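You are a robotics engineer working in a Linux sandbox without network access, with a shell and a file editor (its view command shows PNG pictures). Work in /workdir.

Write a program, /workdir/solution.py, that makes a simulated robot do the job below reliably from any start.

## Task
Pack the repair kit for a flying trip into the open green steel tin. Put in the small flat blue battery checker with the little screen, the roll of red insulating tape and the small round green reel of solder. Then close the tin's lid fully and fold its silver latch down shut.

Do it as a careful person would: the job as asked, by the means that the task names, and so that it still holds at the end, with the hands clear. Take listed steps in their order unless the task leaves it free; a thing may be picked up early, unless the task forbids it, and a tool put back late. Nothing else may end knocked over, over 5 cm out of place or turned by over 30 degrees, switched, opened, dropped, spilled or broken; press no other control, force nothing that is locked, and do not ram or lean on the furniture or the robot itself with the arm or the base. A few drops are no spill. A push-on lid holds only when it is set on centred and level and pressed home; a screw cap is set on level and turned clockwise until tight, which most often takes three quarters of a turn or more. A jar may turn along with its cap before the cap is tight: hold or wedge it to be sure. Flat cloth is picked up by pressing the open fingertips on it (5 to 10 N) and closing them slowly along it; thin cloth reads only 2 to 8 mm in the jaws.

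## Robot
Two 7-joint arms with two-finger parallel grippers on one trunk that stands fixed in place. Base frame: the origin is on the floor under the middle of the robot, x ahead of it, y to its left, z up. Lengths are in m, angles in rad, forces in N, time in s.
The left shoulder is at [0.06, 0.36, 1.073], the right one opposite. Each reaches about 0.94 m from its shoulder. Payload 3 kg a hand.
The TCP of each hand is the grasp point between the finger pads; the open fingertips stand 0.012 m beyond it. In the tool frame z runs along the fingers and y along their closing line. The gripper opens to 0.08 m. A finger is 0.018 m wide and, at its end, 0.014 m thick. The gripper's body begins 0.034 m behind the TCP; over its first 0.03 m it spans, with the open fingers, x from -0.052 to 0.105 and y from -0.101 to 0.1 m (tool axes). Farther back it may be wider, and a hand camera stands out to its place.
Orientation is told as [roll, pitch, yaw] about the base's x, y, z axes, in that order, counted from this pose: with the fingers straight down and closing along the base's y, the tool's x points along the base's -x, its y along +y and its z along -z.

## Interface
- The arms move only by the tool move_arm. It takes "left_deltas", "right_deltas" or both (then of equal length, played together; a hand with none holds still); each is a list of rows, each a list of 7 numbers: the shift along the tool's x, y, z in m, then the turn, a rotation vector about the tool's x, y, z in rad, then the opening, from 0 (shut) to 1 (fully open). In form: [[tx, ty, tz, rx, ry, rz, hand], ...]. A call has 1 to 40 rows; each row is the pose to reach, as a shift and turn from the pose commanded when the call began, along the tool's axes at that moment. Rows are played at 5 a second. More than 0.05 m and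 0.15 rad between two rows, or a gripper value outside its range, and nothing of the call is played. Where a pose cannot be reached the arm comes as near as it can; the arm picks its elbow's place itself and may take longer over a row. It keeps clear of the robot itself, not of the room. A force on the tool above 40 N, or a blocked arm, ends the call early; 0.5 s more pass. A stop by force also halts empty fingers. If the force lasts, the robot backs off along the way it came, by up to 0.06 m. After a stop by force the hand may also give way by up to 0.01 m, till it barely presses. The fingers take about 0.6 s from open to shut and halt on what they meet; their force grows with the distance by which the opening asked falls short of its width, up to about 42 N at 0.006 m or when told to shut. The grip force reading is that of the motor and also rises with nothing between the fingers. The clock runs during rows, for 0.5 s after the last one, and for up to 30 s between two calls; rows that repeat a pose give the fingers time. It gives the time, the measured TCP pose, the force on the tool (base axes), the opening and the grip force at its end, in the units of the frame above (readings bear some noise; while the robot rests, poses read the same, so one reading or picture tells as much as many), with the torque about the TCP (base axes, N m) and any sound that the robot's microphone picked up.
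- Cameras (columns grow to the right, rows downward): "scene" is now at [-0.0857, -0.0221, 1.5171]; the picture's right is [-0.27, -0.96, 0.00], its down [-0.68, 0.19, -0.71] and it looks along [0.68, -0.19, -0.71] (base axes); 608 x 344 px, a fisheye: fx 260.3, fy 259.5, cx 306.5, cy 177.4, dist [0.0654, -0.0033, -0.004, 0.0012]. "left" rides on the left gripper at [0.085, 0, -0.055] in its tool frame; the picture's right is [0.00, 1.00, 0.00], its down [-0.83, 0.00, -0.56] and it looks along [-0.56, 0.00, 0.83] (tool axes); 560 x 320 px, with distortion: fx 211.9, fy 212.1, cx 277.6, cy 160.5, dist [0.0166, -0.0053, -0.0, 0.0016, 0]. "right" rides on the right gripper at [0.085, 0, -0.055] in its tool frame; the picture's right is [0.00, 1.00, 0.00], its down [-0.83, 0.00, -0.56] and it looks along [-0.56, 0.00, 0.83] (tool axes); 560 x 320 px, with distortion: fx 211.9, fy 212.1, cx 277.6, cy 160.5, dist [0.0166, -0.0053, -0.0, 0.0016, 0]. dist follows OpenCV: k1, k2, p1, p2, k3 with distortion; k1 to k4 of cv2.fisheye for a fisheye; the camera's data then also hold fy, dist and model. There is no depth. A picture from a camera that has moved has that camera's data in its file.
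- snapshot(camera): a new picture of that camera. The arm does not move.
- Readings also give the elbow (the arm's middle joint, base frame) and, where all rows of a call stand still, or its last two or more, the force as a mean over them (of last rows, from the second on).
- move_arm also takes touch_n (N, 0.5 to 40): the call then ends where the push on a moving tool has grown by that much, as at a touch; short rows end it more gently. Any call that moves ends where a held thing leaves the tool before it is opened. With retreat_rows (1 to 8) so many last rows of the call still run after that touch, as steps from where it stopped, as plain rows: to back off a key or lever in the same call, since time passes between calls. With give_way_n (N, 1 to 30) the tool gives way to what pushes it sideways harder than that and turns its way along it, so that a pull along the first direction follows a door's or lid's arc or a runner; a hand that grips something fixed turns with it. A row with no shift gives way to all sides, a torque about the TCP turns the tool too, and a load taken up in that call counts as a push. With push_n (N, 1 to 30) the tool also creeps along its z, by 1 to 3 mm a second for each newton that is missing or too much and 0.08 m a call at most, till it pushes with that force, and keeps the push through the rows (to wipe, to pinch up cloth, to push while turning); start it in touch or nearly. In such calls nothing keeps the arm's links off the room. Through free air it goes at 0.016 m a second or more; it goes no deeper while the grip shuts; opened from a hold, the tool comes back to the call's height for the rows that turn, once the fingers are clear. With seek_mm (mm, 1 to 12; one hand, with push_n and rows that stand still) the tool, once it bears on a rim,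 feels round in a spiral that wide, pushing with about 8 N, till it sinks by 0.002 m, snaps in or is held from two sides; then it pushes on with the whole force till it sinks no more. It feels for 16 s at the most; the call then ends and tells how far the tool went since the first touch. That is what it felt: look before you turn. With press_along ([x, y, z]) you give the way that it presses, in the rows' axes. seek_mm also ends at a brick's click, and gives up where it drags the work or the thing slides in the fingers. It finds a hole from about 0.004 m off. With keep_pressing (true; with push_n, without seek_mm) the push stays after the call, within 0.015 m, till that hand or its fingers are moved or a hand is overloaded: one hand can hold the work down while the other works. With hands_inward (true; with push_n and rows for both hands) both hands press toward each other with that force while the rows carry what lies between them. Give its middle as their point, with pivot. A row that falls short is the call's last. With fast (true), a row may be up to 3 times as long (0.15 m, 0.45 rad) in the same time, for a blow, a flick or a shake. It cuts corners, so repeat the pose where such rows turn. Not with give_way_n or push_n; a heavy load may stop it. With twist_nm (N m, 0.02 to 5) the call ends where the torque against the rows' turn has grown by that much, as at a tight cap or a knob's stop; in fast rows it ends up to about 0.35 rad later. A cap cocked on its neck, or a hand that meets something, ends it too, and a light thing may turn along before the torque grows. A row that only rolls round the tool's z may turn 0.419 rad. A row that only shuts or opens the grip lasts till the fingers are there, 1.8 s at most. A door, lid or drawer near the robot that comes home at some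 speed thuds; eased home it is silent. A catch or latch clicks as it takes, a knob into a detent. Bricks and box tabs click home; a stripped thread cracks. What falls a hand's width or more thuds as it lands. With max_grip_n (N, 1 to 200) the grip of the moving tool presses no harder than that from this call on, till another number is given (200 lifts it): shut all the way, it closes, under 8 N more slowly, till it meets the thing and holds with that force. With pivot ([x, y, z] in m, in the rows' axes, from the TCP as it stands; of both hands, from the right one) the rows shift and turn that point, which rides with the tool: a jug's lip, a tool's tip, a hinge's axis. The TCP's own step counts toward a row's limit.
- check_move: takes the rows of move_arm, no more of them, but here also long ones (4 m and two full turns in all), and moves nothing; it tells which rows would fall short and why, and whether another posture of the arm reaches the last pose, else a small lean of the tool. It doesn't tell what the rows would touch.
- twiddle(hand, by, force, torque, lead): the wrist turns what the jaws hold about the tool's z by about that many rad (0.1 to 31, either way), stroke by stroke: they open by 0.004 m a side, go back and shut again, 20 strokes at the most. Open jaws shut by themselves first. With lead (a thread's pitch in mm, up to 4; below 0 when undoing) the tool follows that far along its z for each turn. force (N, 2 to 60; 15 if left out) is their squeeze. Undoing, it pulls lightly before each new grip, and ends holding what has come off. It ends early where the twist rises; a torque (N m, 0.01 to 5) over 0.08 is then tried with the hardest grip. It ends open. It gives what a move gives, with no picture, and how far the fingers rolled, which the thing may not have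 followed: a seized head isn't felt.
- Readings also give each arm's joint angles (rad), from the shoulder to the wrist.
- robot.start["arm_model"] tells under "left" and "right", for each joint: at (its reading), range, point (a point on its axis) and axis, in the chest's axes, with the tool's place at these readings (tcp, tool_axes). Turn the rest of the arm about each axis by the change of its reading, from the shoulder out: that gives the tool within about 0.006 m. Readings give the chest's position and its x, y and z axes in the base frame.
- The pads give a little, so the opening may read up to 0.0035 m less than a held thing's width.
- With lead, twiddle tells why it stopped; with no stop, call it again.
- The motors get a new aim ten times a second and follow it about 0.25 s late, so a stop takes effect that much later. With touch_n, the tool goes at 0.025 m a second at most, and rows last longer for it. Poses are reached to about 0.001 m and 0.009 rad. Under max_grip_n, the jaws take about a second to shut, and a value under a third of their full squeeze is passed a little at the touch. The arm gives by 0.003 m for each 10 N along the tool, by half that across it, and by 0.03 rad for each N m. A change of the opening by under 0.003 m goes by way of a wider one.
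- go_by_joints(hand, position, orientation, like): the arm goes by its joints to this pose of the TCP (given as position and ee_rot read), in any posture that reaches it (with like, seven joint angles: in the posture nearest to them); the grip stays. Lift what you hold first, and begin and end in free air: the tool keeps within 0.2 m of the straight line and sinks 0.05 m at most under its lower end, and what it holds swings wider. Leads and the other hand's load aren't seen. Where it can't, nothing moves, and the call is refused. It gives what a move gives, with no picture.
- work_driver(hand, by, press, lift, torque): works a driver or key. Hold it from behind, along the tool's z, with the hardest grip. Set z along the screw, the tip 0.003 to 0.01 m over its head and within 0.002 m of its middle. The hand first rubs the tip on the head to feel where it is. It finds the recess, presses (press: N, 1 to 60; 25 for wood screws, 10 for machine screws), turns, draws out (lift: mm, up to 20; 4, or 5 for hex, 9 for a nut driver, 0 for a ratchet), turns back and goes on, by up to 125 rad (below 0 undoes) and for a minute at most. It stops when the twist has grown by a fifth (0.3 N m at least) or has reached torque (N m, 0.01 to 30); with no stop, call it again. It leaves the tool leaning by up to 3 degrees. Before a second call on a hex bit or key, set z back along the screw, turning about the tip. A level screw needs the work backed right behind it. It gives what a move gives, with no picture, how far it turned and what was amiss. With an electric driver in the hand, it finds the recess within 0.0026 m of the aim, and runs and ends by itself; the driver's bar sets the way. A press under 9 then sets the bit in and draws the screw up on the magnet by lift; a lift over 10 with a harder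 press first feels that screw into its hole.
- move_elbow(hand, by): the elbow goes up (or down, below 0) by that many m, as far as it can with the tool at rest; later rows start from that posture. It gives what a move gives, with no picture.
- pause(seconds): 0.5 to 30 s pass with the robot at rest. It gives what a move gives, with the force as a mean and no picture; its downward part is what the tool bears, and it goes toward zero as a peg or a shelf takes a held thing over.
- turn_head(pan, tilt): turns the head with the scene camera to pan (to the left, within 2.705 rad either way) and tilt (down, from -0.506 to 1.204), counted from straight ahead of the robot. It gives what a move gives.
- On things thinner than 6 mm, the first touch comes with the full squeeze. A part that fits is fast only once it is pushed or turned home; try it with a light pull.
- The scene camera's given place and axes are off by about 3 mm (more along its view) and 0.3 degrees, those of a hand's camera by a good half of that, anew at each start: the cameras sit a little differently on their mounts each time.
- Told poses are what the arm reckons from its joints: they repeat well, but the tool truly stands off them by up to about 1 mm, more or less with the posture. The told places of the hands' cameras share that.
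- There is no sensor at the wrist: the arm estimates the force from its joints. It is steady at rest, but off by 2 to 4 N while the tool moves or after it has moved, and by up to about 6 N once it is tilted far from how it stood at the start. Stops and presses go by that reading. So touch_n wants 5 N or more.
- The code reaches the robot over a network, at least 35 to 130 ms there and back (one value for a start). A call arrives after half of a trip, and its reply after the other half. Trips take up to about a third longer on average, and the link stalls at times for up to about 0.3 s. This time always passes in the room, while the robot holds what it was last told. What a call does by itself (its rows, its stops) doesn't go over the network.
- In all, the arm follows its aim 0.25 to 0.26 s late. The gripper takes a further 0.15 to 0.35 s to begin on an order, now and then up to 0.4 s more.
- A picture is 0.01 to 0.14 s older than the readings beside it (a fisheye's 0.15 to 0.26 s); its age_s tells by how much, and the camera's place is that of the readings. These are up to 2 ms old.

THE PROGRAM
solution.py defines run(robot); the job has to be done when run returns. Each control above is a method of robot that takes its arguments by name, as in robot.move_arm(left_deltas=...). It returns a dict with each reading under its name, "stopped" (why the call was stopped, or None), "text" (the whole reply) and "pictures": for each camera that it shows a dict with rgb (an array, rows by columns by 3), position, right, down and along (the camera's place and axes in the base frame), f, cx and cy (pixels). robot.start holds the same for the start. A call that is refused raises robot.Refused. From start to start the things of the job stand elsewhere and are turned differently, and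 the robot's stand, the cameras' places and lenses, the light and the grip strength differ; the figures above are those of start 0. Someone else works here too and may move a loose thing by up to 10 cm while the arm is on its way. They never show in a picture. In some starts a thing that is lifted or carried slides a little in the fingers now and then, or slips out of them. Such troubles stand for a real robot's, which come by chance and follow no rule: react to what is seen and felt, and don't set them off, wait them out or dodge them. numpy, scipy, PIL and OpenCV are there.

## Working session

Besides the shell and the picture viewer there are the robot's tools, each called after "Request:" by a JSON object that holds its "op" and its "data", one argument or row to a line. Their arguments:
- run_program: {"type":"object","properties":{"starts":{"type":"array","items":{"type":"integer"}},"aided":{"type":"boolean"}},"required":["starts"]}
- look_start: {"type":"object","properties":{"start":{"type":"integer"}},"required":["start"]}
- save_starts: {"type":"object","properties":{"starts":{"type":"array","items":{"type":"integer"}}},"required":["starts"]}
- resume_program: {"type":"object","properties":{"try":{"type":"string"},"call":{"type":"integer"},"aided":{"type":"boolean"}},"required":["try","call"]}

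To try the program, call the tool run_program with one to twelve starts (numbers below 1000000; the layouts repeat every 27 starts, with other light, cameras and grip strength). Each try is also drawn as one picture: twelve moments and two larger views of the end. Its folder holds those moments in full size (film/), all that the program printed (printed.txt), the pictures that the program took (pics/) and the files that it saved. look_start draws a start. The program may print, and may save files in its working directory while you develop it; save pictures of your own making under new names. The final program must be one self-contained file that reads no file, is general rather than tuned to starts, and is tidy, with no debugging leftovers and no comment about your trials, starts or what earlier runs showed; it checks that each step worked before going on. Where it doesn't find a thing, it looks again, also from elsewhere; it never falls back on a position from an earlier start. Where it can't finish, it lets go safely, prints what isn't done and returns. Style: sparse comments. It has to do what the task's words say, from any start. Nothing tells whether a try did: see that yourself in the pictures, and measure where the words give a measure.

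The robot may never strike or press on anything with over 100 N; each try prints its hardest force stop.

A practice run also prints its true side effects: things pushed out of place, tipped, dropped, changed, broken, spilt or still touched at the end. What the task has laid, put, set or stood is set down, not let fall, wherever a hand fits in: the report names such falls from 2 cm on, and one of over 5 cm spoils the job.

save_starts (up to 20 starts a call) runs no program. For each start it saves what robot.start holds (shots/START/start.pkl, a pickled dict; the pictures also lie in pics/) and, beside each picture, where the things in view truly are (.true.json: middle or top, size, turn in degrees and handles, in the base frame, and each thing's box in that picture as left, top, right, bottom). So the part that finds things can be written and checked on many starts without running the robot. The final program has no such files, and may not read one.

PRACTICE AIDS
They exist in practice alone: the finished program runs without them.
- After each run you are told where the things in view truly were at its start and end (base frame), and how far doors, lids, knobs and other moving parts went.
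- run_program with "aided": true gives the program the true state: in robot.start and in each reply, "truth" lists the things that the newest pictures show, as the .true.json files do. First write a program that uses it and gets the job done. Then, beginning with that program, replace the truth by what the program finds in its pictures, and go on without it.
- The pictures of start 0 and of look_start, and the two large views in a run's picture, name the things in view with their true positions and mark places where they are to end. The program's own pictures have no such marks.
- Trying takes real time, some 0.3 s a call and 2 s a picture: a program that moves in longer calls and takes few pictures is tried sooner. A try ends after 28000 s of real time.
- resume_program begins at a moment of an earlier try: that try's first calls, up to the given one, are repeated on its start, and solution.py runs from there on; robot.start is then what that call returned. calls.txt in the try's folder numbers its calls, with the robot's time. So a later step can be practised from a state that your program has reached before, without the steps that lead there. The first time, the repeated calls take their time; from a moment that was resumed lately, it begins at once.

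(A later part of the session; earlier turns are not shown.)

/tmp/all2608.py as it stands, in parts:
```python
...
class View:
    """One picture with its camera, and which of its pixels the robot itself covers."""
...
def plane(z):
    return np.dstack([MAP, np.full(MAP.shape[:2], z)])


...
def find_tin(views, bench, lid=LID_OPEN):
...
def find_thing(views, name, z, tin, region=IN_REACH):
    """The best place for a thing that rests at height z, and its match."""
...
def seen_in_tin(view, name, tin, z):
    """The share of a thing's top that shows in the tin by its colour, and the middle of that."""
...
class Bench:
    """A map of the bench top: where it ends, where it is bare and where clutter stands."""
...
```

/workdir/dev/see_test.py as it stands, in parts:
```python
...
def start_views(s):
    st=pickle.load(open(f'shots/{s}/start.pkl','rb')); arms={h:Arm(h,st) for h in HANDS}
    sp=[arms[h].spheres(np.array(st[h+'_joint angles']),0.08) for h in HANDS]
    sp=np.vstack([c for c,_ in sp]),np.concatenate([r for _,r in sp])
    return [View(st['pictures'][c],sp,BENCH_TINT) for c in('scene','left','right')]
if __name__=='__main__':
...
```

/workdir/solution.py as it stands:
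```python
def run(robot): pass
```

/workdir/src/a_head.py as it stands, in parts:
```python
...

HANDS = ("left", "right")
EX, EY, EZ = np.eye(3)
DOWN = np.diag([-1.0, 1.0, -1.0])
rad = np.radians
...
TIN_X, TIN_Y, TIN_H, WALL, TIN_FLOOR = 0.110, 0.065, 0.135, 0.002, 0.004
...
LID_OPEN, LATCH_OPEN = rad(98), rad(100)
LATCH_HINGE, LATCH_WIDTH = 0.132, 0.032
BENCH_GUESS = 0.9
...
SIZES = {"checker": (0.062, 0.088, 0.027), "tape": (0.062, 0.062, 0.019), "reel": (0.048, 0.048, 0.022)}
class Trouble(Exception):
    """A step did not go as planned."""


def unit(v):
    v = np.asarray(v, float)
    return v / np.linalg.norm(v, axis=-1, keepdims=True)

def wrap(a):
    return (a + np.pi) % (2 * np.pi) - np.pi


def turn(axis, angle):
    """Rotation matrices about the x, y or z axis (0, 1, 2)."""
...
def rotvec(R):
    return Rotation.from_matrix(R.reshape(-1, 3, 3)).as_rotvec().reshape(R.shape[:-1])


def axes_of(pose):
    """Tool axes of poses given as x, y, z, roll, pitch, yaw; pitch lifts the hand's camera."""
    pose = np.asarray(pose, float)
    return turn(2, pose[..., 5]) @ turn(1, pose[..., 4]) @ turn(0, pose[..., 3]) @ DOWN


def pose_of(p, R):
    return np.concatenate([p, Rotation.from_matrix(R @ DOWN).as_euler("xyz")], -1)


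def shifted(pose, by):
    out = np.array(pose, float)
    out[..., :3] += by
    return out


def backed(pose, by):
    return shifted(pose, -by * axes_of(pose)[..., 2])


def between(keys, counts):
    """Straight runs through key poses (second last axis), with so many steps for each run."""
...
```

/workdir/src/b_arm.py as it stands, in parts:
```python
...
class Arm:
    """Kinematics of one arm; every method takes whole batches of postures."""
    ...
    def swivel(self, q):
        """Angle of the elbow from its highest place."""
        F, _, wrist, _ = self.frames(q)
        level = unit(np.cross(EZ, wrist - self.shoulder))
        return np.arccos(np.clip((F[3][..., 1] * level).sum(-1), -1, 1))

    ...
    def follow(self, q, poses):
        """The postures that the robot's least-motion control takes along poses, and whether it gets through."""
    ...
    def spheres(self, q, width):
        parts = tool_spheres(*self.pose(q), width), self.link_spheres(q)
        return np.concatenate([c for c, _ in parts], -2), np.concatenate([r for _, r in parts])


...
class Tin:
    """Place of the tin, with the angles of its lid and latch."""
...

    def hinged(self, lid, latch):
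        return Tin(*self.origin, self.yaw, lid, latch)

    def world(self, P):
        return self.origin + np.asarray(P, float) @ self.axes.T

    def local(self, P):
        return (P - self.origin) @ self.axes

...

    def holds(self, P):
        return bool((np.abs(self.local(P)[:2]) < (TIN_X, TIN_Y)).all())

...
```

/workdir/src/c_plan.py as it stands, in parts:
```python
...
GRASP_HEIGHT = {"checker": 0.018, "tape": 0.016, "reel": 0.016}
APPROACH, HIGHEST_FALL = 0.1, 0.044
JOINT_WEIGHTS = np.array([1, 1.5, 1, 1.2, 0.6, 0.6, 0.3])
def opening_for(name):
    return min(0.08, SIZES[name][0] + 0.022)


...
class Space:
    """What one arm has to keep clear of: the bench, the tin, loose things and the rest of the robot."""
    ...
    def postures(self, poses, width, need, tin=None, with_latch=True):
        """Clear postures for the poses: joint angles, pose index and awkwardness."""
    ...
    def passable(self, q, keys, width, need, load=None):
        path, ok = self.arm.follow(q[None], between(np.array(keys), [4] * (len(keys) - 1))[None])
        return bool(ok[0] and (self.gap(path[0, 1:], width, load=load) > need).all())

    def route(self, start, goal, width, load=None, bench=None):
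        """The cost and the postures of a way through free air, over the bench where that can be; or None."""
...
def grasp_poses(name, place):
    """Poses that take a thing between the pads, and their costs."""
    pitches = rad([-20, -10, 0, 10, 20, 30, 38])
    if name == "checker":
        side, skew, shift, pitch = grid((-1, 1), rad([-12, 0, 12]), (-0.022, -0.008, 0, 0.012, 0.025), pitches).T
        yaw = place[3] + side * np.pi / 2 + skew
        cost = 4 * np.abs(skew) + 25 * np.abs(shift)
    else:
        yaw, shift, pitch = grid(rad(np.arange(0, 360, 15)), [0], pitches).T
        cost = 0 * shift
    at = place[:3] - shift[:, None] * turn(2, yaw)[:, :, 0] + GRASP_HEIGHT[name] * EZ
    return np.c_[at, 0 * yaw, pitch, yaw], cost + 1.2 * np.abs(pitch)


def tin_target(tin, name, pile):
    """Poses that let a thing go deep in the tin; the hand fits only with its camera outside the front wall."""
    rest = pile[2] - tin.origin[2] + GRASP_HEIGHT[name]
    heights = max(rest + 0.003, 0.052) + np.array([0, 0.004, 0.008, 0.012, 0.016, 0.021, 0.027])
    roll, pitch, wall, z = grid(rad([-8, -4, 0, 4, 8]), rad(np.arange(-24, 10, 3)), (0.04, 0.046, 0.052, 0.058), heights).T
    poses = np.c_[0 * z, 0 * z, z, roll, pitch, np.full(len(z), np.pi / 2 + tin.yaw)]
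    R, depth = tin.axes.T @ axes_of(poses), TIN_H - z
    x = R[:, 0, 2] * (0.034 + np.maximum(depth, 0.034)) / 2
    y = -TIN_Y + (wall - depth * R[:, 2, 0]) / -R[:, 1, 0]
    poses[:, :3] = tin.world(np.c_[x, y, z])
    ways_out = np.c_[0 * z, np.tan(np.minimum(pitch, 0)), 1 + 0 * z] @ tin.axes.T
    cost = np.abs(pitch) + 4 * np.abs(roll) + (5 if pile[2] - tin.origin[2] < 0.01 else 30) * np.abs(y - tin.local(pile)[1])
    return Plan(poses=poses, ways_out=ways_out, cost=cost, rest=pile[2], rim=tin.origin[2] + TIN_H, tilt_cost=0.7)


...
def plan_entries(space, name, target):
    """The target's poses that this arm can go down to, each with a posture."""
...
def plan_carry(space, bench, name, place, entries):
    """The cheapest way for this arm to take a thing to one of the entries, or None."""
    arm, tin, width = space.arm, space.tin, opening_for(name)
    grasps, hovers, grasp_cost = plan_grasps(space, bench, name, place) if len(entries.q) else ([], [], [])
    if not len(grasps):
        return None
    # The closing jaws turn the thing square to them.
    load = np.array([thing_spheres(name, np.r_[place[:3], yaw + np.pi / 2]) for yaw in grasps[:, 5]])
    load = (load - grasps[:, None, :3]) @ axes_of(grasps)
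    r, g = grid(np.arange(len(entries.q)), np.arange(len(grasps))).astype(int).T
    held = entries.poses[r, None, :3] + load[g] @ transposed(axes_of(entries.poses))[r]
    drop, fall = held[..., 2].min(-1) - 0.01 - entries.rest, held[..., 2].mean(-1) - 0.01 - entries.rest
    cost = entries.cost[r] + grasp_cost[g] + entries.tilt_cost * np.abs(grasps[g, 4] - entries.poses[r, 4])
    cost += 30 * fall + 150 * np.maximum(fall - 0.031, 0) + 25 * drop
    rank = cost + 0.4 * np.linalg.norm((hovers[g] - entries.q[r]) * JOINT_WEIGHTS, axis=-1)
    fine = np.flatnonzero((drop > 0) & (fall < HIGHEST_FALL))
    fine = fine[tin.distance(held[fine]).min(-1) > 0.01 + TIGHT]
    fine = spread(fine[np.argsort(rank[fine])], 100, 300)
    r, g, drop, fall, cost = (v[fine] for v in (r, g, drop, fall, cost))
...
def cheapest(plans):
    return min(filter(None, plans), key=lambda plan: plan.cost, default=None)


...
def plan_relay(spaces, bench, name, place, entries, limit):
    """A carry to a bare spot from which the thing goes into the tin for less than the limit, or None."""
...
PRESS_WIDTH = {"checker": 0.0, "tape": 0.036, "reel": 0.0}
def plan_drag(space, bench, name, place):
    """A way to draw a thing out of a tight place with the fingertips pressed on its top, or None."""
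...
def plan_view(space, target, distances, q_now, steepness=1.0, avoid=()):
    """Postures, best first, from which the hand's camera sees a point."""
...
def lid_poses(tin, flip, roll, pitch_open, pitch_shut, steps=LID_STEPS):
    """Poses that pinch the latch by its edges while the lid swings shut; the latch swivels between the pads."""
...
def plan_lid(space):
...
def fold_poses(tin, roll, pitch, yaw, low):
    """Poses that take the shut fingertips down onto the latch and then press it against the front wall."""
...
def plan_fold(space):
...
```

View /workdir/runs/009_start1/film.png

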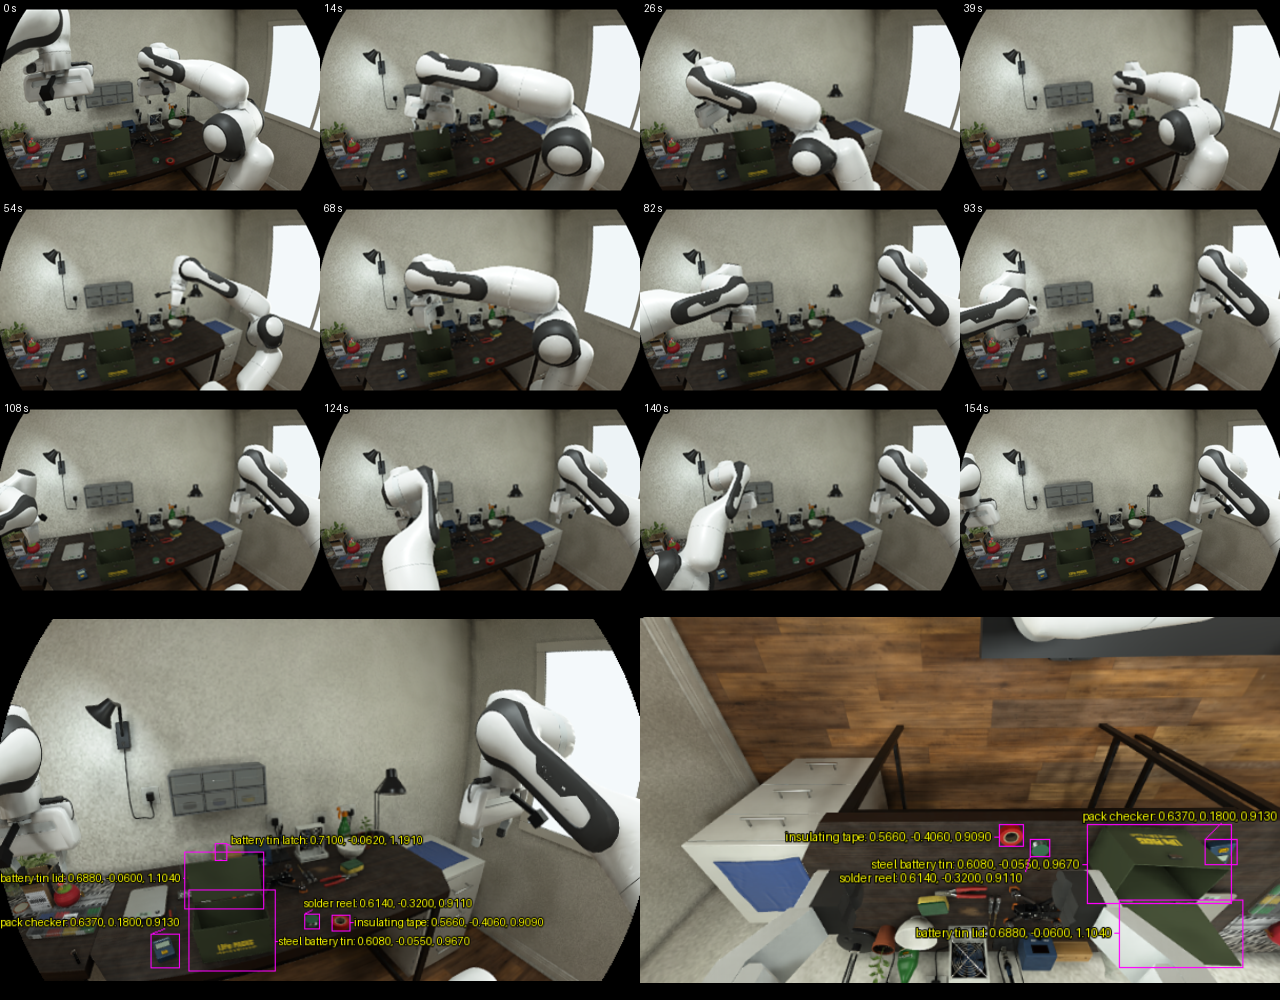

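```bash
cd /workdir && df -h . | tail -1 && cat > src/e_body.py <<'E'


# ---------------------------------------------------------------- moving

class Body:
    """The robot's controls in terms of the base frame, with its latest readings."""

    def __init__(self, robot):
        self.robot, self.state, self.clicks = robot, robot.start, 0
        self.arms = {side: Arm(side, robot.start) for side in HANDS}
        self.aims = {side: self.pose(side) for side in HANDS}
        self.openings = {side: self.width(side) for side in HANDS}
        self.tints = dict.fromkeys(CAMERAS, BENCH_TINT)

    def pose(self, side):
        return np.r_[self.state[side + "_position"], self.state[side + "_ee_rot"]]

    def joints(self, side):
        return np.array(self.state[side + "_joint angles"])

    def width(self, side):
        return self.state[side + "_width"]

    def call(self, control, **arguments):
        try:
            reply = getattr(self.robot, control)(**arguments)
        except self.robot.Refused as refusal:
            raise Trouble(f"{control} was refused ({refusal})") from None
        if "left_position" in reply:
            self.state = reply
        self.clicks += any(line.startswith("heard") and "click" in line for line in reply["text"].splitlines())
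        return reply

    def _arrive(self, side, aim, reply):
        pose = self.pose(side)
        miss = max(np.linalg.norm(pose[:3] - aim[:3]), np.linalg.norm(rotvec(axes_of(pose).T @ axes_of(aim))) / 6)
        self.aims[side] = aim if miss < 0.002 and not reply["stopped"] else pose
        return reply["stopped"] or ("the arm fell short" if miss > 0.008 else None)

    def move(self, side, poses, opening=None, step=0.025, **options):
        """Go through poses in straight runs; returns why that ended early, or None."""
        if opening is not None:
            self.openings[side] = opening
        way = [(self.aims[side][:3], axes_of(self.aims[side]))]
        for pose in [*poses, poses[-1]]:
            p, R = way[-1]
            shift, swing = pose[:3] - p, rotvec(R.T @ axes_of(pose))
            n = int(max(np.linalg.norm(shift), np.linalg.norm(swing) / 4) / step) + 1
            way += [(p + s * shift, R @ Rotation.from_rotvec(s * swing).as_matrix()) for s in np.arange(1, n + 1) / n]
        for first in range(1, len(way), 40):
            p, R, part = self.aims[side][:3], axes_of(self.aims[side]), way[first:first + 40]
            rows = np.array([[*(R.T @ (q - p)), *rotvec(R.T @ Q), min(self.openings[side] / 0.08, 1)] for q, Q in part])
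            reply = self.call("move_arm", **{side + "_deltas": rows.tolist()}, **options)
            stopped = self._arrive(side, pose_of(*part[-1]), reply)
            if stopped:
                return stopped
        return None

    def go(self, side, poses, **options):
        stopped = self.move(side, poses, **options)
        if stopped:
            raise Trouble(f"the {side} hand was stopped ({stopped})")

    def grip(self, side, opening, **options):
        if abs(opening - self.openings[side]) > 0.002 or options:
            self.move(side, [self.aims[side]] * (2 if opening else 4), opening, **options)

    def travel(self, side, postures):
        arm, before = self.arms[side], self.joints(side)
        for posture in postures:
            hops = int(np.abs((posture - before) * JOINT_WEIGHTS).max() / 0.8) + 1
            for q in np.linspace(before, posture, hops + 1)[1:]:
                pose = pose_of(*arm.pose(q))
                reply = self.call("go_by_joints", hand=side, position=pose[:3].tolist(), orientation=pose[3:].tolist(),
                                  like=q.tolist())
                stopped = self._arrive(side, pose, reply)
                if stopped:
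                    raise Trouble(f"the {side} arm was stopped ({stopped})")
            before = posture

    def face(self, point, aside=0.0):
        toward = point - self.robot.start["pictures"]["scene"]["position"]
        tilt = np.arctan2(-toward[2], np.hypot(*toward[:2]))
        self.call("turn_head", pan=float(np.arctan2(toward[1], toward[0]) + aside), tilt=float(min(tilt, 1.2)))

    def view(self, camera, picture=None, held=np.zeros((0, 3))):
        picture = picture or self.call("snapshot", camera=camera)["pictures"][camera]
        parts = [self.arms[side].spheres(self.joints(side), self.width(side)) for side in HANDS]
        centres, radii = (np.concatenate(values) for values in zip(*parts, (held, np.full(len(held), 0.022))))
        view = View(picture, (centres, radii), self.tints[camera])
        self.tints[camera] = view.tint
        return view
E
cat > src/f_job.py <<'E'


# ---------------------------------------------------------------- the job

TIN_MATCH, THING_MATCH = 0.7, 0.5
ATTEMPTS = 6


def other(side):
    return HANDS[side == "left"]


def rest_posture(arm):
    q, _ = arm.postures(np.array([[0.33, -0.44 * arm.inward, 1.4, 0, 0, 0]]), 0.02)
    return q[(arm.swivel(q) + np.abs(q[:, 2])).argmin()]


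def carried(pose, old, new):
    """A pose that was planned for something at the place old (x, y, z, yaw), now that it is at the place new."""
    turned = wrap(new[3] - old[3])
    return np.r_[new[:3] + turn(2, turned) @ (pose[:3] - old[:3]), pose[3:5], pose[5] + turned]


def apart(old, new):
    return np.linalg.norm(new[:2] - old[:2]) + 0.05 * abs(wrap(new[3] - old[3]))


class Job:
    def __init__(self, robot):
        self.body = Body(robot)
        self.rests = {side: rest_posture(arm) for side, arm in self.body.arms.items()}
        self.tin = self.bench = None
        self.things, self.packed, self.relayed = {}, [], set()
        self.pile = np.array([0, -0.014, TIN_FLOOR])
        self.held = self.way_out = None
        self.latched = False

    # Getting about

    def space(self, side, without=None):
        arms, things = self.body.arms, {name: place for name, place in self.things.items() if name != without}
        return Space(arms[side], self.tin, things, arms[other(side)].spheres(self.rests[other(side)], 0.08))

    def travel(self, side, goal, load=None):
        space, width = self.space(side), self.body.width(side)
        for _ in range(3):
            way = space.route(self.body.joints(side), goal, width, load, None if load is None else self.bench)
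            if way:
                return self.body.travel(side, way[1])
            keys = [self.body.aims[side], shifted(self.body.aims[side], 0.06 * EZ)]
            if not space.passable(self.body.joints(side), keys, width, 0.0, load):
                break
            self.body.go(side, keys[1:], touch_n=10)
        raise Trouble(f"the {side} arm has no free way")

    def park(self, side):
        if np.abs(self.body.joints(side) - self.rests[side]).max() > 0.2:
            self.travel(side, self.rests[side])

    def reach(self, side, posture, opening=0.08):
        self.park(other(side))
        self.body.grip(side, opening)
        self.travel(side, posture)

    def back_out(self):
        if self.way_out:
            (side, poses), self.way_out = self.way_out, None
            self.body.go(side, poses)

    # Looking

    def views(self, *cameras):
        held = np.zeros((0, 3))
        if self.held:
            pose = self.body.pose(self.held[1].side)
            held = pose[:3] + self.held[1].load @ axes_of(pose).T
        return [self.body.view(camera, held=held) for camera in cameras]

    def view_of(self, point, distances, avoid=()):
        """A hand camera's view of a point, from elsewhere than the places to avoid."""
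        options = [(*plan_view(self.space(side), point, distances, self.body.joints(side), avoid=avoid), side)
                   for side in HANDS]
        options = [(costs[0], side, postures[0]) for postures, costs, side in options if len(costs)]
        if not options:
            return []
        _, side, posture = min(options)
        self.reach(side, posture)
        return self.views(side)

    def survey(self):
        """Find the tin and the things, and map the bench."""
        body = self.body
        views = [body.view(camera, picture) for camera, picture in body.robot.start["pictures"].items()]
        place, match = find_tin(views, BENCH_GUESS)
        for side in HANDS:
            body.travel(side, [self.rests[side]])
        ahead = np.array([0.7, 0, BENCH_GUESS])
        views += self.views(*HANDS)
        for aside in (0, 0.9, -0.9):
            body.face(place[:3] if match > TIN_MATCH else ahead, aside)
            views += self.views("scene")
            place, match = fit_tin(views, place, level=True) if match > TIN_MATCH else find_tin(views, BENCH_GUESS)
            if match > TIN_MATCH:
                break
        else:
            raise Trouble("the tin was not found")
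        self.tin = Tin(*place)
        for name in SIZES:
            self.notice(name, views)
        self.bench = Bench(views, self.tin, self.things)

    def check_tin(self, views):
        """Bring the tin's place up to date; returns how far it was from the one last known."""
        before = self.tin.place()
        place, match = fit_tin(views, before)
        if match < TIN_MATCH:
            found = [find_tin(views, before[2], lid) for lid in (LID_OPEN, 0.0)]
            place, match = max(found, key=lambda pair: pair[1])
        if match < TIN_MATCH:
            raise Trouble("the tin is not to be seen where it was")
        self.tin = Tin(*place)
        return apart(before, place)

    def notice(self, name, views, radius=2.0):
        """Whether the views show the thing on the bench, within the radius of its last place."""
        last, z = self.things.get(name), self.tin.origin[2]
        region = self.tin.beside(plane(z))
        fits = []
        if last is not None:
            region &= np.linalg.norm(MAP - last[:2], axis=-1) < radius
            fits.append(fit_thing(views, name, np.r_[last[:2], z, last[3]], self.tin))
        fits.append(find_thing(views, name, z, self.tin, region))
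        place, match = max(fits, key=lambda pair: pair[1])
        if match > THING_MATCH:
            self.things[name] = place
        return match > THING_MATCH

    def lies_in_tin(self, name, views):
        """Whether the views show the thing in the tin; if so, it counts as packed."""
        top = self.pile[2] + LOOKS[name][0][0][:, 2].max()
        for view in views:
            share, middle = seen_in_tin(view, name, self.tin, top)
            if share > 0.1:
                self.things.pop(name, None)
                self.packed.append(name)
                if np.abs(self.tin.local(middle)[:2] - self.pile[:2]).max() < 0.04:
                    self.pile = np.r_[self.pile[:2], top]
                return True
        return False

    def search(self, name):
        """Look for a thing on the bench and in the tin, from one place after another."""
        for side in HANDS:
            self.park(side)
        views = self.views(*CAMERAS)
        self.check_tin(views)
        if self.notice(name, views):
            return
        last = self.things.pop(name, None)
        if self.lies_in_tin(name, self.view_of(self.tin.world([0, 0, 0.03]), (0.28, 0.34))):
            return
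        round_tin = self.tin.world([(0, 0.17, 0), (0, -0.15, 0), (0.22, 0, 0), (-0.22, 0, 0)])
        for point in ([] if last is None else [last[:3]]) + list(round_tin):
            views = self.view_of(point, (0.3, 0.36, 0.42), [view.eye for view in views])
            if self.notice(name, views) or self.lies_in_tin(name, views):
                return
        raise Trouble(f"the {name} was not found")

    # Packing

    def choose(self, name):
        place, spaces = self.things[name], [self.space(side, name) for side in HANDS]
        target = tin_target(self.tin, name, self.tin.world(self.pile))
        entries = [plan_entries(space, name, target) for space in spaces]
        plan = cheapest(plan_carry(space, self.bench, name, place, ways) for space, ways in zip(spaces, entries))
        if plan and (plan.fall < 0.036 or name in self.relayed):
            return plan
        return plan_relay(spaces, self.bench, name, place, entries, plan.cost - 1 if plan else np.inf) or plan

    def holds(self, side, name):
        return self.body.openings[side] == 0 and -0.005 < self.body.width(side) - SIZES[name][0] < 0.003

    def take(self, name, plan):
        """Pick a thing up; False where it lies elsewhere than the plan has it."""
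        body, side, opening, planned = self.body, plan.side, opening_for(name), self.things[name]
        self.reach(side, plan.start, opening)
        hover = backed(plan.grasp, APPROACH)
        for height in (0.05, 0.0):
            if not self.notice(name, self.views(side), 0.16):
                raise Trouble(f"the {name} is not to be seen where it was")
            grasp = carried(plan.grasp, planned, self.things[name])
            keys = [body.aims[side], backed(grasp, height + 0.03), backed(grasp, height)]
            if apart(planned, self.things[name]) > 0.015 or not self.space(side, name).passable(
                    body.joints(side), keys + [grasp], opening, 0.0):
                self.back_out()
                return False
            self.way_out = side, [keys[1], hover]
            if body.move(side, keys[1:], step=0.005, touch_n=8):
                if height or body.pose(side)[2] > grasp[2] + 0.007:
                    raise Trouble(f"the fingers met something on the way to the {name}")
                body.go(side, [shifted(body.pose(side), 0.004 * EZ)])
        plan.grasp = body.aims[side]
        body.grip(side, 0.0)
        if not self.holds(side, name):
            body.grip(side, opening)
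            raise Trouble(f"the {name} was not gripped squarely")
        self.held = name, plan, self.things.pop(name)
        self.back_out()
        return True

    def let_go(self):
        name, plan, _ = self.held
        self.body.grip(plan.side, opening_for(name))
        self.held = None
        self.back_out()

    def set_down(self, pose, above, place):
        """Lower the held thing till it stands on the bench, and let it go."""
        name, plan, _ = self.held
        self.way_out = plan.side, [above]
        if not self.body.move(plan.side, [above, pose + 0.2 * (above - pose)], step=0.005, touch_n=8):
            self.body.move(plan.side, [shifted(pose, -0.008 * EZ)], step=0.002, touch_n=7)
        self.things[name] = place
        self.let_go()

    def put_in(self, name, plan):
        body, side, opening, planned = self.body, plan.side, opening_for(name), self.tin.place()
        for shift in (0, 0.005, 0.009):
            self.check_tin(self.views(side, "scene"))
            above, goal = (shifted(carried(pose, planned, self.tin.place()), self.tin.axes[:, 1] * shift)
                           for pose in (plan.above, plan.goal))
            down = (goal - above) / (above[2] - goal[2])
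            # Going on as deep as the hand fits keeps the fall short even where the pile has slid.
            ends = [goal + down * share * (goal[2] - self.tin.origin[2] - DEEPEST) for share in (1, 0.5, 0)]
            ends = [end for end in ends
                    if self.space(side).passable(body.joints(side), [above, end], opening, 0.0, plan.load)]
            if not ends:
                raise Trouble("the tin stands so that the hand does not fit in")
            body.go(side, [above], touch_n=8)
            self.way_out = side, [above]
            if not body.move(side, [goal - 0.02 * down], step=0.005, touch_n=8):
                body.move(side, ends[:1], step=0.002, touch_n=7)
            if not self.holds(side, name):
                raise Trouble(f"the {name} slipped out over the tin")
            short = body.pose(side)[2] - goal[2]
            if short < 0.012 and plan.fall + short < 0.048:
                self.pile[:2] = self.tin.local(goal[:3] + axes_of(goal) @ plan.load.mean(0))[:2]
                self.let_go()
                return self.peek(name, side)
            self.back_out()
        raise Trouble(f"the {name} did not go deep enough into the tin")

    def peek(self, name, side):
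        body, here = self.body, self.body.aims[side]
        for shift in ((0, 0.035, 0.04), (0, 0.02, 0.03), (0, 0, 0.04)):
            pose = shifted(here, self.tin.axes @ shift)
            if self.space(side).passable(body.joints(side), [here, pose], body.width(side), 0.008):
                body.go(side, [pose])
                break
        if not self.lies_in_tin(name, self.views(side)):
            raise Trouble(f"the {name} does not show in the tin")

    def drag(self, name):
        plan = cheapest(plan_drag(self.space(side, name), self.bench, name, self.things[name]) for side in HANDS)
        if not plan:
            raise Stuck(f"no way was found to take the {name} into the tin")
        body, side, planned = self.body, plan.side, self.things[name]
        self.reach(side, plan.start, PRESS_WIDTH[name])
        self.notice(name, self.views(side), 0.16)
        if apart(planned, self.things[name]) > 0.015:
            return
        start, press, end, leave = (carried(pose, planned, self.things[name]) for pose in plan.keys)
        self.way_out = side, [start]
        body.go(side, [backed(press, 0.012)], step=0.005, touch_n=8)
        if not body.move(side, [backed(press, -0.008)], step=0.0015, touch_n=6):
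            raise Trouble(f"the fingertips missed the {name}")
        body.move(side, [shifted(body.aims[side], end[:3] - press[:3])], step=0.005, push_n=7)
        self.way_out = side, [backed(body.aims[side], 0.03), leave]
        self.back_out()
        self.things[name] = self.things[name] + np.r_[end[:2] - press[:2], 0, 0]

    def pack(self, name):
        """One move towards having the thing in the tin; returns whether it is there."""
        if name not in self.things and name not in self.packed:
            self.search(name)
        if name not in self.packed:
            plan = self.choose(name)
            if not plan:
                self.drag(name)
            elif self.take(name, plan):
                self.body.travel(plan.side, plan.way)
                if plan.spot is None:
                    self.put_in(name, plan)
                else:
                    self.set_down(plan.goal, plan.above, plan.spot)
                    self.relayed.add(name)
        return name in self.packed

    # Closing

    def shut_lid(self):
        if self.tin.lid == 0:
            return True
        plan = cheapest(plan_lid(self.space(side)) for side in HANDS)
        if not plan:
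            raise Stuck("the lid is out of reach")
        body, side = self.body, plan.side
        self.reach(side, plan.start, 0.07)
        if self.check_tin(self.views(side, "scene")) > 0.015 or self.tin.lid == 0:
            return False
        swing = lid_poses(self.tin, *plan.grip, np.r_[np.linspace(0, 0.86, 22), np.linspace(0.89, 1.02, 12)])[0]
        self.way_out = side, [backed(swing[0], 0.06)]
        body.go(side, [backed(swing[0], 0.05), swing[0]], step=0.005, touch_n=8)
        body.grip(side, 0.0, max_grip_n=10)
        try:
            if abs(body.width(side) - LATCH_WIDTH) > 0.004:
                raise Trouble("the latch was missed")
            stopped = body.move(side, swing[1:])
            self.way_out = side, [shifted(body.aims[side], 0.04 * EZ)]
        finally:
            body.grip(side, 0.056, max_grip_n=200)
        self.tin = self.tin.hinged(0.0, LATCH_OPEN)
        self.back_out()
        self.check_lid(self.views(side, "scene"))
        if self.tin.lid > 0:
            raise Trouble(f"the lid is still open ({stopped})")
        return True

    def check_lid(self, views):
        fits = [fit_tin(views, self.tin.hinged(lid, LATCH_OPEN).place()) for lid in (0.0, LID_OPEN)]
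        self.tin = Tin(*max(fits, key=lambda pair: pair[1])[0])

    def fold_latch(self):
        plan = cheapest(plan_fold(self.space(side)) for side in HANDS)
        if not plan:
            raise Stuck("the latch is out of reach")
        body, side, clicks = self.body, plan.side, self.body.clicks
        self.reach(side, plan.start, 0.0)
        if self.check_tin(self.views(side, "scene")) > 0.015:
            return False
        keys = fold_poses(self.tin, *plan.grip)[0]
        self.way_out = side, keys[:1]
        body.go(side, keys[:2])
        body.go(side, keys[2:4], step=0.004, touch_n=12)
        self.way_out = side, keys[2::-1]
        for push in np.arange(0.0025, 0.018, 0.0025):
            if body.clicks > clicks or body.move(side, [shifted(keys[3], push * self.tin.axes[:, 1])], touch_n=12):
                break
        self.latched = body.clicks > clicks
        self.back_out()
        if not self.latched:
            raise Trouble("the latch did not click")
        return True

    # The whole

    def recover(self):
        """Back out, and set down whatever is still held."""
        if self.held and not self.holds(self.held[1].side, self.held[0]):
            self.let_go()
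        self.back_out()
        if self.held:
            _, plan, place = self.held
            self.travel(plan.side, plan.start, plan.load)
            self.set_down(plan.grasp, backed(plan.grasp, APPROACH), place)

    def persist(self, step, *arguments):
        """Repeat a step till it has worked; after trouble, make safe and look anew."""
        troubled = False
        for _ in range(ATTEMPTS):
            try:
                if troubled:
                    self.recover()
                    self.look_anew(*arguments)
                troubled = False
                if step(*arguments):
                    return True
            except Stuck as reason:
                print(f"Stuck: {reason}.")
                return False
            except Trouble as trouble:
                print(f"Trouble: {trouble}.")
                troubled = True
        return False

    def look_anew(self, name=None):
        if name:
            return self.search(name)
        for side in HANDS:
            self.park(side)
        views = self.views(*CAMERAS)
        self.check_lid(views)
        self.check_tin(views)

    def work(self):
        self.survey()
        for name in 2 * list(SIZES):
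            if name not in self.packed:
                self.persist(self.pack, name)
                self.recover()
        if len(self.packed) == len(SIZES) and self.persist(self.shut_lid):
            self.persist(self.fold_latch)

    def finish(self):
        self.recover()
        for side in HANDS if self.tin else ():
            self.park(side)

    def undone(self):
        left = [f"the {name} is not in the tin" for name in SIZES if name not in self.packed]
        left += ["the lid is not shut"] * (self.tin is None or self.tin.lid > 0)
        return left + ["the latch is not folded shut"] * (not self.latched)


def run(robot):
    job = Job(robot)
    for stage in (job.work, job.finish):
        try:
            stage()
        except Trouble as trouble:
            print(f"Gave up: {trouble}.")
    print("Not done: " + "; ".join(job.undone()) + "." if job.undone() else "The kit is packed and the tin is latched.")
E
python3 - <<'E'
import re
def sub(f,a,b):
    s=open(f).read(); assert s.count(a)==1,(f,a,s.count(a)); open(f,'w').write(s.replace(a,b))
sub('src/a_head.py','HANDS = ("left", "right")\n','HANDS = ("left", "right")\nCAMERAS = ("scene",) + HANDS\n')
sub('src/a_head.py','''    """A step did not go as planned."""
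''','''    """A step did not go as planned."""


class Stuck(Trouble):
    """There is no way to do a step as things stand."""
''')
sub('src/b_arm.py','''    def hinged(self, lid, latch):''','''    def place(self):
        return np.r_[self.origin, self.yaw, self.lid]

    def hinged(self, lid, latch):''')
sub('src/b_arm.py','''    def holds(self, P):
        return bool((np.abs(self.local(P)[:2]) < (TIN_X, TIN_Y)).all())''','''    def beside(self, P):
        return (np.abs(self.local(P)[..., :2]) > (TIN_X, TIN_Y)).any(-1)''')
sub('src/c_plan.py','APPROACH, HIGHEST_FALL = 0.1, 0.044','APPROACH, DEEPEST, HIGHEST_FALL = 0.1, 0.052, 0.044')
sub('src/c_plan.py','max(rest + 0.003, 0.052)','max(rest + 0.003, DEEPEST)')
sub('src/c_plan.py','''        cost = 0 * shift
    at = place[:3] - shift[:, None] * turn(2, yaw)[:, :, 0] +''','''        cost = skew = 0 * shift
    at = place[:3] - shift[:, None] * turn(2, yaw - skew)[:, :, 0] +''')
sub('src/c_plan.py','''@ axes_of(grasps)
''','''@ axes_of(grasps)
    load[..., 1] -= load[..., 1].mean(-1, keepdims=True)
''')
sub('src/c_plan.py','''        path, ok = self.arm.follow(q[None], between(np.array(keys), [4] * (len(keys) - 1))[None])''','''        keys = np.c_[np.array(keys)[:, :5], np.unwrap(np.array(keys)[:, 5])]
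        path, ok = self.arm.follow(q[None], between(keys, [4] * (len(keys) - 1))[None])''')
E
cat > dev/hook.py <<'E'


# ======== DEV ONLY
import threading, os, sys, time, pickle, traceback
def _dev():
    global run, fit_tin, fit_thing
    plain_run = run
    TR = {}; LOG = []; T0 = time.time(); JOB = []
    NM = {'checker': 'pack checker', 'tape': 'insulating tape', 'reel': 'solder reel'}
    def tin_truth():
        t = TR.get('steel battery tin')
        if not t: return None
        c = np.array([*t['centre'][:2], 0.9]) + turn(2, rad(t['yaw'])) @ [0, 0.003 if TR.get('battery tin lid', {}).get('now', 98) > -99 else 0, 0]
        return np.r_[c, rad(t['yaw'])]
    def tin_err(p):
        c = tin_truth()
        if c is None: return ''
        return f"err(tin xyz)={((p[:3]-c[:3])@turn(2,c[3])*1000).round(1)} {np.degrees(wrap(p[3]-c[3])):+.1f} lid={TR.get('battery tin lid',{}).get('now')} latch={TR.get('battery tin latch',{}).get('now')}"
    def thing_err(name, p):
        t = TR.get(NM[name])
        if not t or p is None: return ''
        return f"err={((p[:2]-t['centre'][:2])*1000).round(1)} {np.degrees(wrap(p[3]-rad(t['yaw']))) if name=='checker' else 0:+.0f} true={t['centre']}"
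    call0 = Body.call
    def call(self, control, **a):
        r = call0(self, control, **a)
        for t in r.get('truth') or []: TR[t['name']] = t
        if control in ('move_arm', 'go_by_joints'):
            h = a.get('hand') or ('left' if 'left_deltas' in a else 'right')
            heard = [l for l in r['text'].splitlines() if l.startswith('heard')]
            opts = {k: v for k, v in a.items() if k.endswith('_n')}
            ex = f"rows={len(a[h+'_deltas'])}" if control == 'move_arm' else f"dq={np.abs(np.array(a['like'])-r[h+'_joint angles']).max():.2f}"
            print(f"      {r['time_s']:.1f} {control[:4]} {h} {ex} {opts or ''} p={r[h+'_position']} r={np.degrees(r[h+'_ee_rot']).round().tolist()} F={r[h+'_wrist_force']} w={r[h+'_width']} {str(r['stopped'])[:60] if r['stopped'] else ''} {heard or ''}")
        return r
    Body.call = call
    view0 = Body.view
    def view(self, camera, picture=None, held=np.zeros((0, 3))):
        given = picture is not None
        picture = picture or self.call("snapshot", camera=camera)["pictures"][camera]
        if given:
            for t in self.robot.start.get('truth') or []: TR[t['name']] = t
        tint = self.tints[camera]
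        v = view0(self, camera, picture, held)
        parts = [self.arms[s].spheres(self.joints(s), self.width(s)) for s in HANDS]
        sp = tuple(np.concatenate(x) for x in zip(*parts, (held, np.full(len(held), 0.022))))
        pic = dict(picture); pic['rgb'] = cv2.imencode('.png', np.asarray(picture['rgb']))[1]
        j = JOB[0]
        LOG.append(dict(cam=camera, pic=pic, spheres=sp, tint=tint, truth=dict(TR), t=self.state['time_s'], stack=[f.name for f in traceback.extract_stack()[-5:-1]],
                        tin=None if j.tin is None else j.tin.place(), things=dict(j.things), poses={s: self.pose(s) for s in HANDS}, q={s: self.joints(s) for s in HANDS},
                        held=j.held and (j.held[0], j.held[1].__dict__, j.held[2])))
        print(f"    view#{len(LOG)-1} {camera} tint={v.tint.round(2)}")
        return v
    Body.view = view
    init0 = Job.__init__
    def init(self, robot): JOB.append(self); init0(self, robot)
    Job.__init__ = init
    ft0 = fit_tin
    def fit_tin(views, place, *a, **k):
        p, m = ft0(views, place, *a, **k); print(f"    fit_tin n={len(views)} m={m:.2f} {p.round(3)} {tin_err(p)}"); return p, m
    fh0 = fit_thing
    def fit_thing(views, name, *a, **k):
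        p, m = fh0(views, name, *a, **k)
        if m > 0.25: print(f"    fit_{name} n={len(views)} m={m:.2f} {p.round(3)} {thing_err(name, p)}")
        return p, m
    def trace(name):
        f0 = getattr(Job, name)
        def f(self, *a, **k):
            print(f"  > {name} {[x for x in a if isinstance(x, str)]} sim={self.body.state['time_s']:.0f} real={time.time()-T0:.0f}")
            r = f0(self, *a, **k)
            if name == 'choose' and r: print(f"    plan {r.side} c={r.cost:.1f} fall={r.fall:.3f} drop={r.drop:.3f} grasp={np.degrees(r.grasp[3:]).round()} goal={self.tin.local(r.goal[:3]).round(3)} {np.degrees(r.goal[3:]).round()} hops={len(r.way)} spot={r.spot}")
            if name == 'lies_in_tin':
                t = TR.get(NM[a[0]]); print(f"    in tin {r} pile={self.pile.round(3)} true={self.tin.local(np.array(t['centre'])).round(3) if t else None}", [round(seen_in_tin(v, a[0], self.tin, self.pile[2])[0], 2) for v in a[1]])
            sys.stdout.flush()
            return r
        setattr(Job, name, f)
    for n in 'survey search choose take put_in set_down peek drag shut_lid fold_latch recover finish lies_in_tin view_of park'.split(): trace(n)
    def dump(): pickle.dump(LOG, open('log.pkl', 'wb'))
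    def run(robot):
        def bark():
            print('WATCHDOG'); sys.stdout.flush(); dump(); os._exit(3)
        dog = threading.Timer(1500, bark); dog.daemon = True; dog.start()
        np.set_printoptions(suppress=True, linewidth=200)
        try: plain_run(robot)
        except Exception: traceback.print_exc(file=sys.stdout)
        finally: dog.cancel(); dump(); print(f'real={time.time()-T0:.0f} cpu={time.process_time():.0f}')
_dev()
E
cat > dev/mk.sh <<'E'
#!/bin/bash
# mk.sh dev|final
cd /workdir
if [ "$1" = final ]; then cat src/*.py > solution.py; else cat src/*.py dev/hook.py > solution.py; fi
python3 -c "import ast;ast.parse(open('solution.py').read())" && ! grep -n "while " solution.py | grep -v '"""\|#' ; wc -l solution.py
E
chmod +x dev/mk.sh; dev/mk.sh dev; python3 -m pyflakes solution.py 2>&1 | head
```

```text
/dev/vda        252G  1.6G   80G   2% /
434:            while chain[-1] != 1:
1745 solution.py
python3.13: No module named pyflakes
```

Request:
{"op": "run_program", "data": {
  "starts": [1],
  "aided": true
}}

```text
start 1: the program ran to its end; ended at 177 s after 95 calls; force stops 0; side effects: none; picture: runs/013_start1/film.png
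truly, at the start (base frame, m): pack checker middle [0.637, 0.18, 0.913], turned 104.0 degrees; steel battery tin middle [0.608, -0.055, 0.967], turned -94.0 degrees; insulating tape middle [0.566, -0.406, 0.909], turned -21.0 degrees; solder reel middle [0.614, -0.32, 0.911], turned 92.0 degrees; battery tin lid middle [0.688, -0.06, 1.104], turned to 98.0 degrees (shut 0.0, open 98.0); battery tin latch middle [0.71, -0.062, 1.191], turned to 100.0 degrees (shut 0.0, open 100.0)
truly, at the end (base frame, m): steel battery tin middle [0.608, -0.056, 0.967], turned -94.0 degrees; battery tin lid middle [0.609, -0.056, 1.038], turned to -0.0 degrees (shut 0.0, open 98.0); battery tin latch middle [0.539, -0.051, 1.011], turned to 0.1 degrees (shut 0.0, open 100.0)
truly, parts that move: battery tin lid turns from 0 (shut) to 98 (open) degrees: 98 at the start, 0 to 98 on the way, -0 at the end; battery tin latch turns from 0 (shut) to 100 (open) degrees: 100 at the start, 0.1 to 100 on the way, 0.1 at the end; case clip turns from 0 (shut) to 90 (open) degrees: -0 at the start, -0 to -0 on the way, -0 at the end; second drone motor turns from 0 (shut) to 360 (open) degrees: -0 at the start, -0 to -0 on the way, -0 at the end; kitchen scale tare button slides from 0 (shut) to 2 (open) mm: -0 at the start, -0 to -0 on the way, -0 at the end; second drone motor turns from 0 (shut) to 360 (open) degrees: -0 at the start, -0 to -0 on the way, -0 at the end; second drone motor turns from 0 (shut) to 360 (open) degrees: -0 at the start, -0 to -0 on the way, -0 at the end; second drone motor turns from 0 (shut) to 360 (open) degrees: -0 at the start, -0 to -0 on the way, -0 at the end
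0.0
  > fold_latch [] sim=151 real=156
  > park ['right'] sim=151 real=157
      154.7 go_b right dq=0.02  p=[0.5132, -0.2972, 1.2624] r=[-7.0, 6.0, 85.0] F=[0.4, -0.5, 1.9] w=0.0559  
      156.8 go_b right dq=0.01  p=[0.3307, -0.4397, 1.4003] r=[-0.0, 0.0, -0.0] F=[0.9, -0.1, 1.3] w=0.0559  
      159.7 move left rows=5  p=[0.3303, 0.4397, 1.4] r=[0.0, 0.0, -0.0] F=[-0.1, 1.0, -0.2] w=0.0  
      162.1 go_b left dq=0.02  p=[0.5278, 0.2576, 1.274] r=[3.0, -4.0, -0.0] F=[-1.9, 0.5, 0.4] w=0.0  
      163.8 go_b left dq=0.14  p=[0.5047, -0.0495, 1.0928] r=[0.0, -10.0, -4.0] F=[-2.7, 0.3, -2.1] w=0.0  
    view#25 left tint=[ 0.06 -0.1 ]
    view#26 scene tint=[ 0.12 -0.16]
    fit_tin n=2 m=0.85 [ 0.607 -0.056  0.902  4.65   0.   ] err(tin xyz)=[ 0.2 -2.7  2.2] +0.4 lid=-0.0 latch=100.0
      166.3 move left rows=5  p=[0.5015, -0.0502, 1.0427] r=[0.0, -10.0, -3.0] F=[-1.2, 0.2, -0.1] w=0.0  
      169.1 move left rows=11 {'touch_n': 12} p=[0.5126, -0.05, 1.0123] r=[0.0, -10.0, -3.0] F=[-1.2, -0.6, 0.6] w=0.0  
      170.1 move left rows=2 {'touch_n': 12} p=[0.5148, -0.0502, 1.0128] r=[0.0, -10.0, -3.0] F=[-3.2, -0.7, -0.3] w=0.0  
      171.0 move left rows=2 {'touch_n': 12} p=[0.5175, -0.0504, 1.0126] r=[0.0, -10.0, -3.0] F=[-1.7, -1.4, -0.8] w=0.0  
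      172.0 move left rows=2 {'touch_n': 12} p=[0.5203, -0.051, 1.0131] r=[0.0, -10.0, -3.0] F=[-1.5, -1.7, -0.1] w=0.0  ['heard: click']
      173.9 move left rows=7  p=[0.5013, -0.0494, 1.0934] r=[0.0, -10.0, -4.0] F=[-1.8, -0.5, -0.7] w=0.0  
  > finish [] sim=174 real=173
  > recover [] sim=174 real=173
  > park ['left'] sim=174 real=173
      175.6 go_b left dq=0.01  p=[0.5266, 0.2578, 1.274] r=[3.0, -4.0, -0.0] F=[-0.2, 1.1, 0.3] w=0.0  
      177.1 go_b left dq=0.02  p=[0.3298, 0.4398, 1.4002] r=[-0.0, -0.0, -0.0] F=[-1.7, 0.5, 0.2] w=0.0  
  > park ['right'] sim=177 real=176
Traceback (most recent call last):
  File "solution.py", line 1742, in run
    try: plain_run(robot)
         ~~~~~~~~~^^^^^^^
  File "solution.py", line 1660, in run
    print("Not done: " + "; ".join(job.undone()) + "." if job.undone() else "The kit is packed and the tin is latched.")
                                                          ~~~~~~~~~~^^
  File "solution.py", line 1649, in undone
    left += ["the lid is not shut"] * (self.tin is None or self.tin.lid > 0)
            ~~~~~~~~~~~~~~~~~~~~~~~~^~~~~~~~~~~~~~~~~~~~~~~~~~~~~~~~~~~~~~~~
TypeError: can't multiply sequence by non-int of type 'numpy.bool'
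real=176 cpu=23
```

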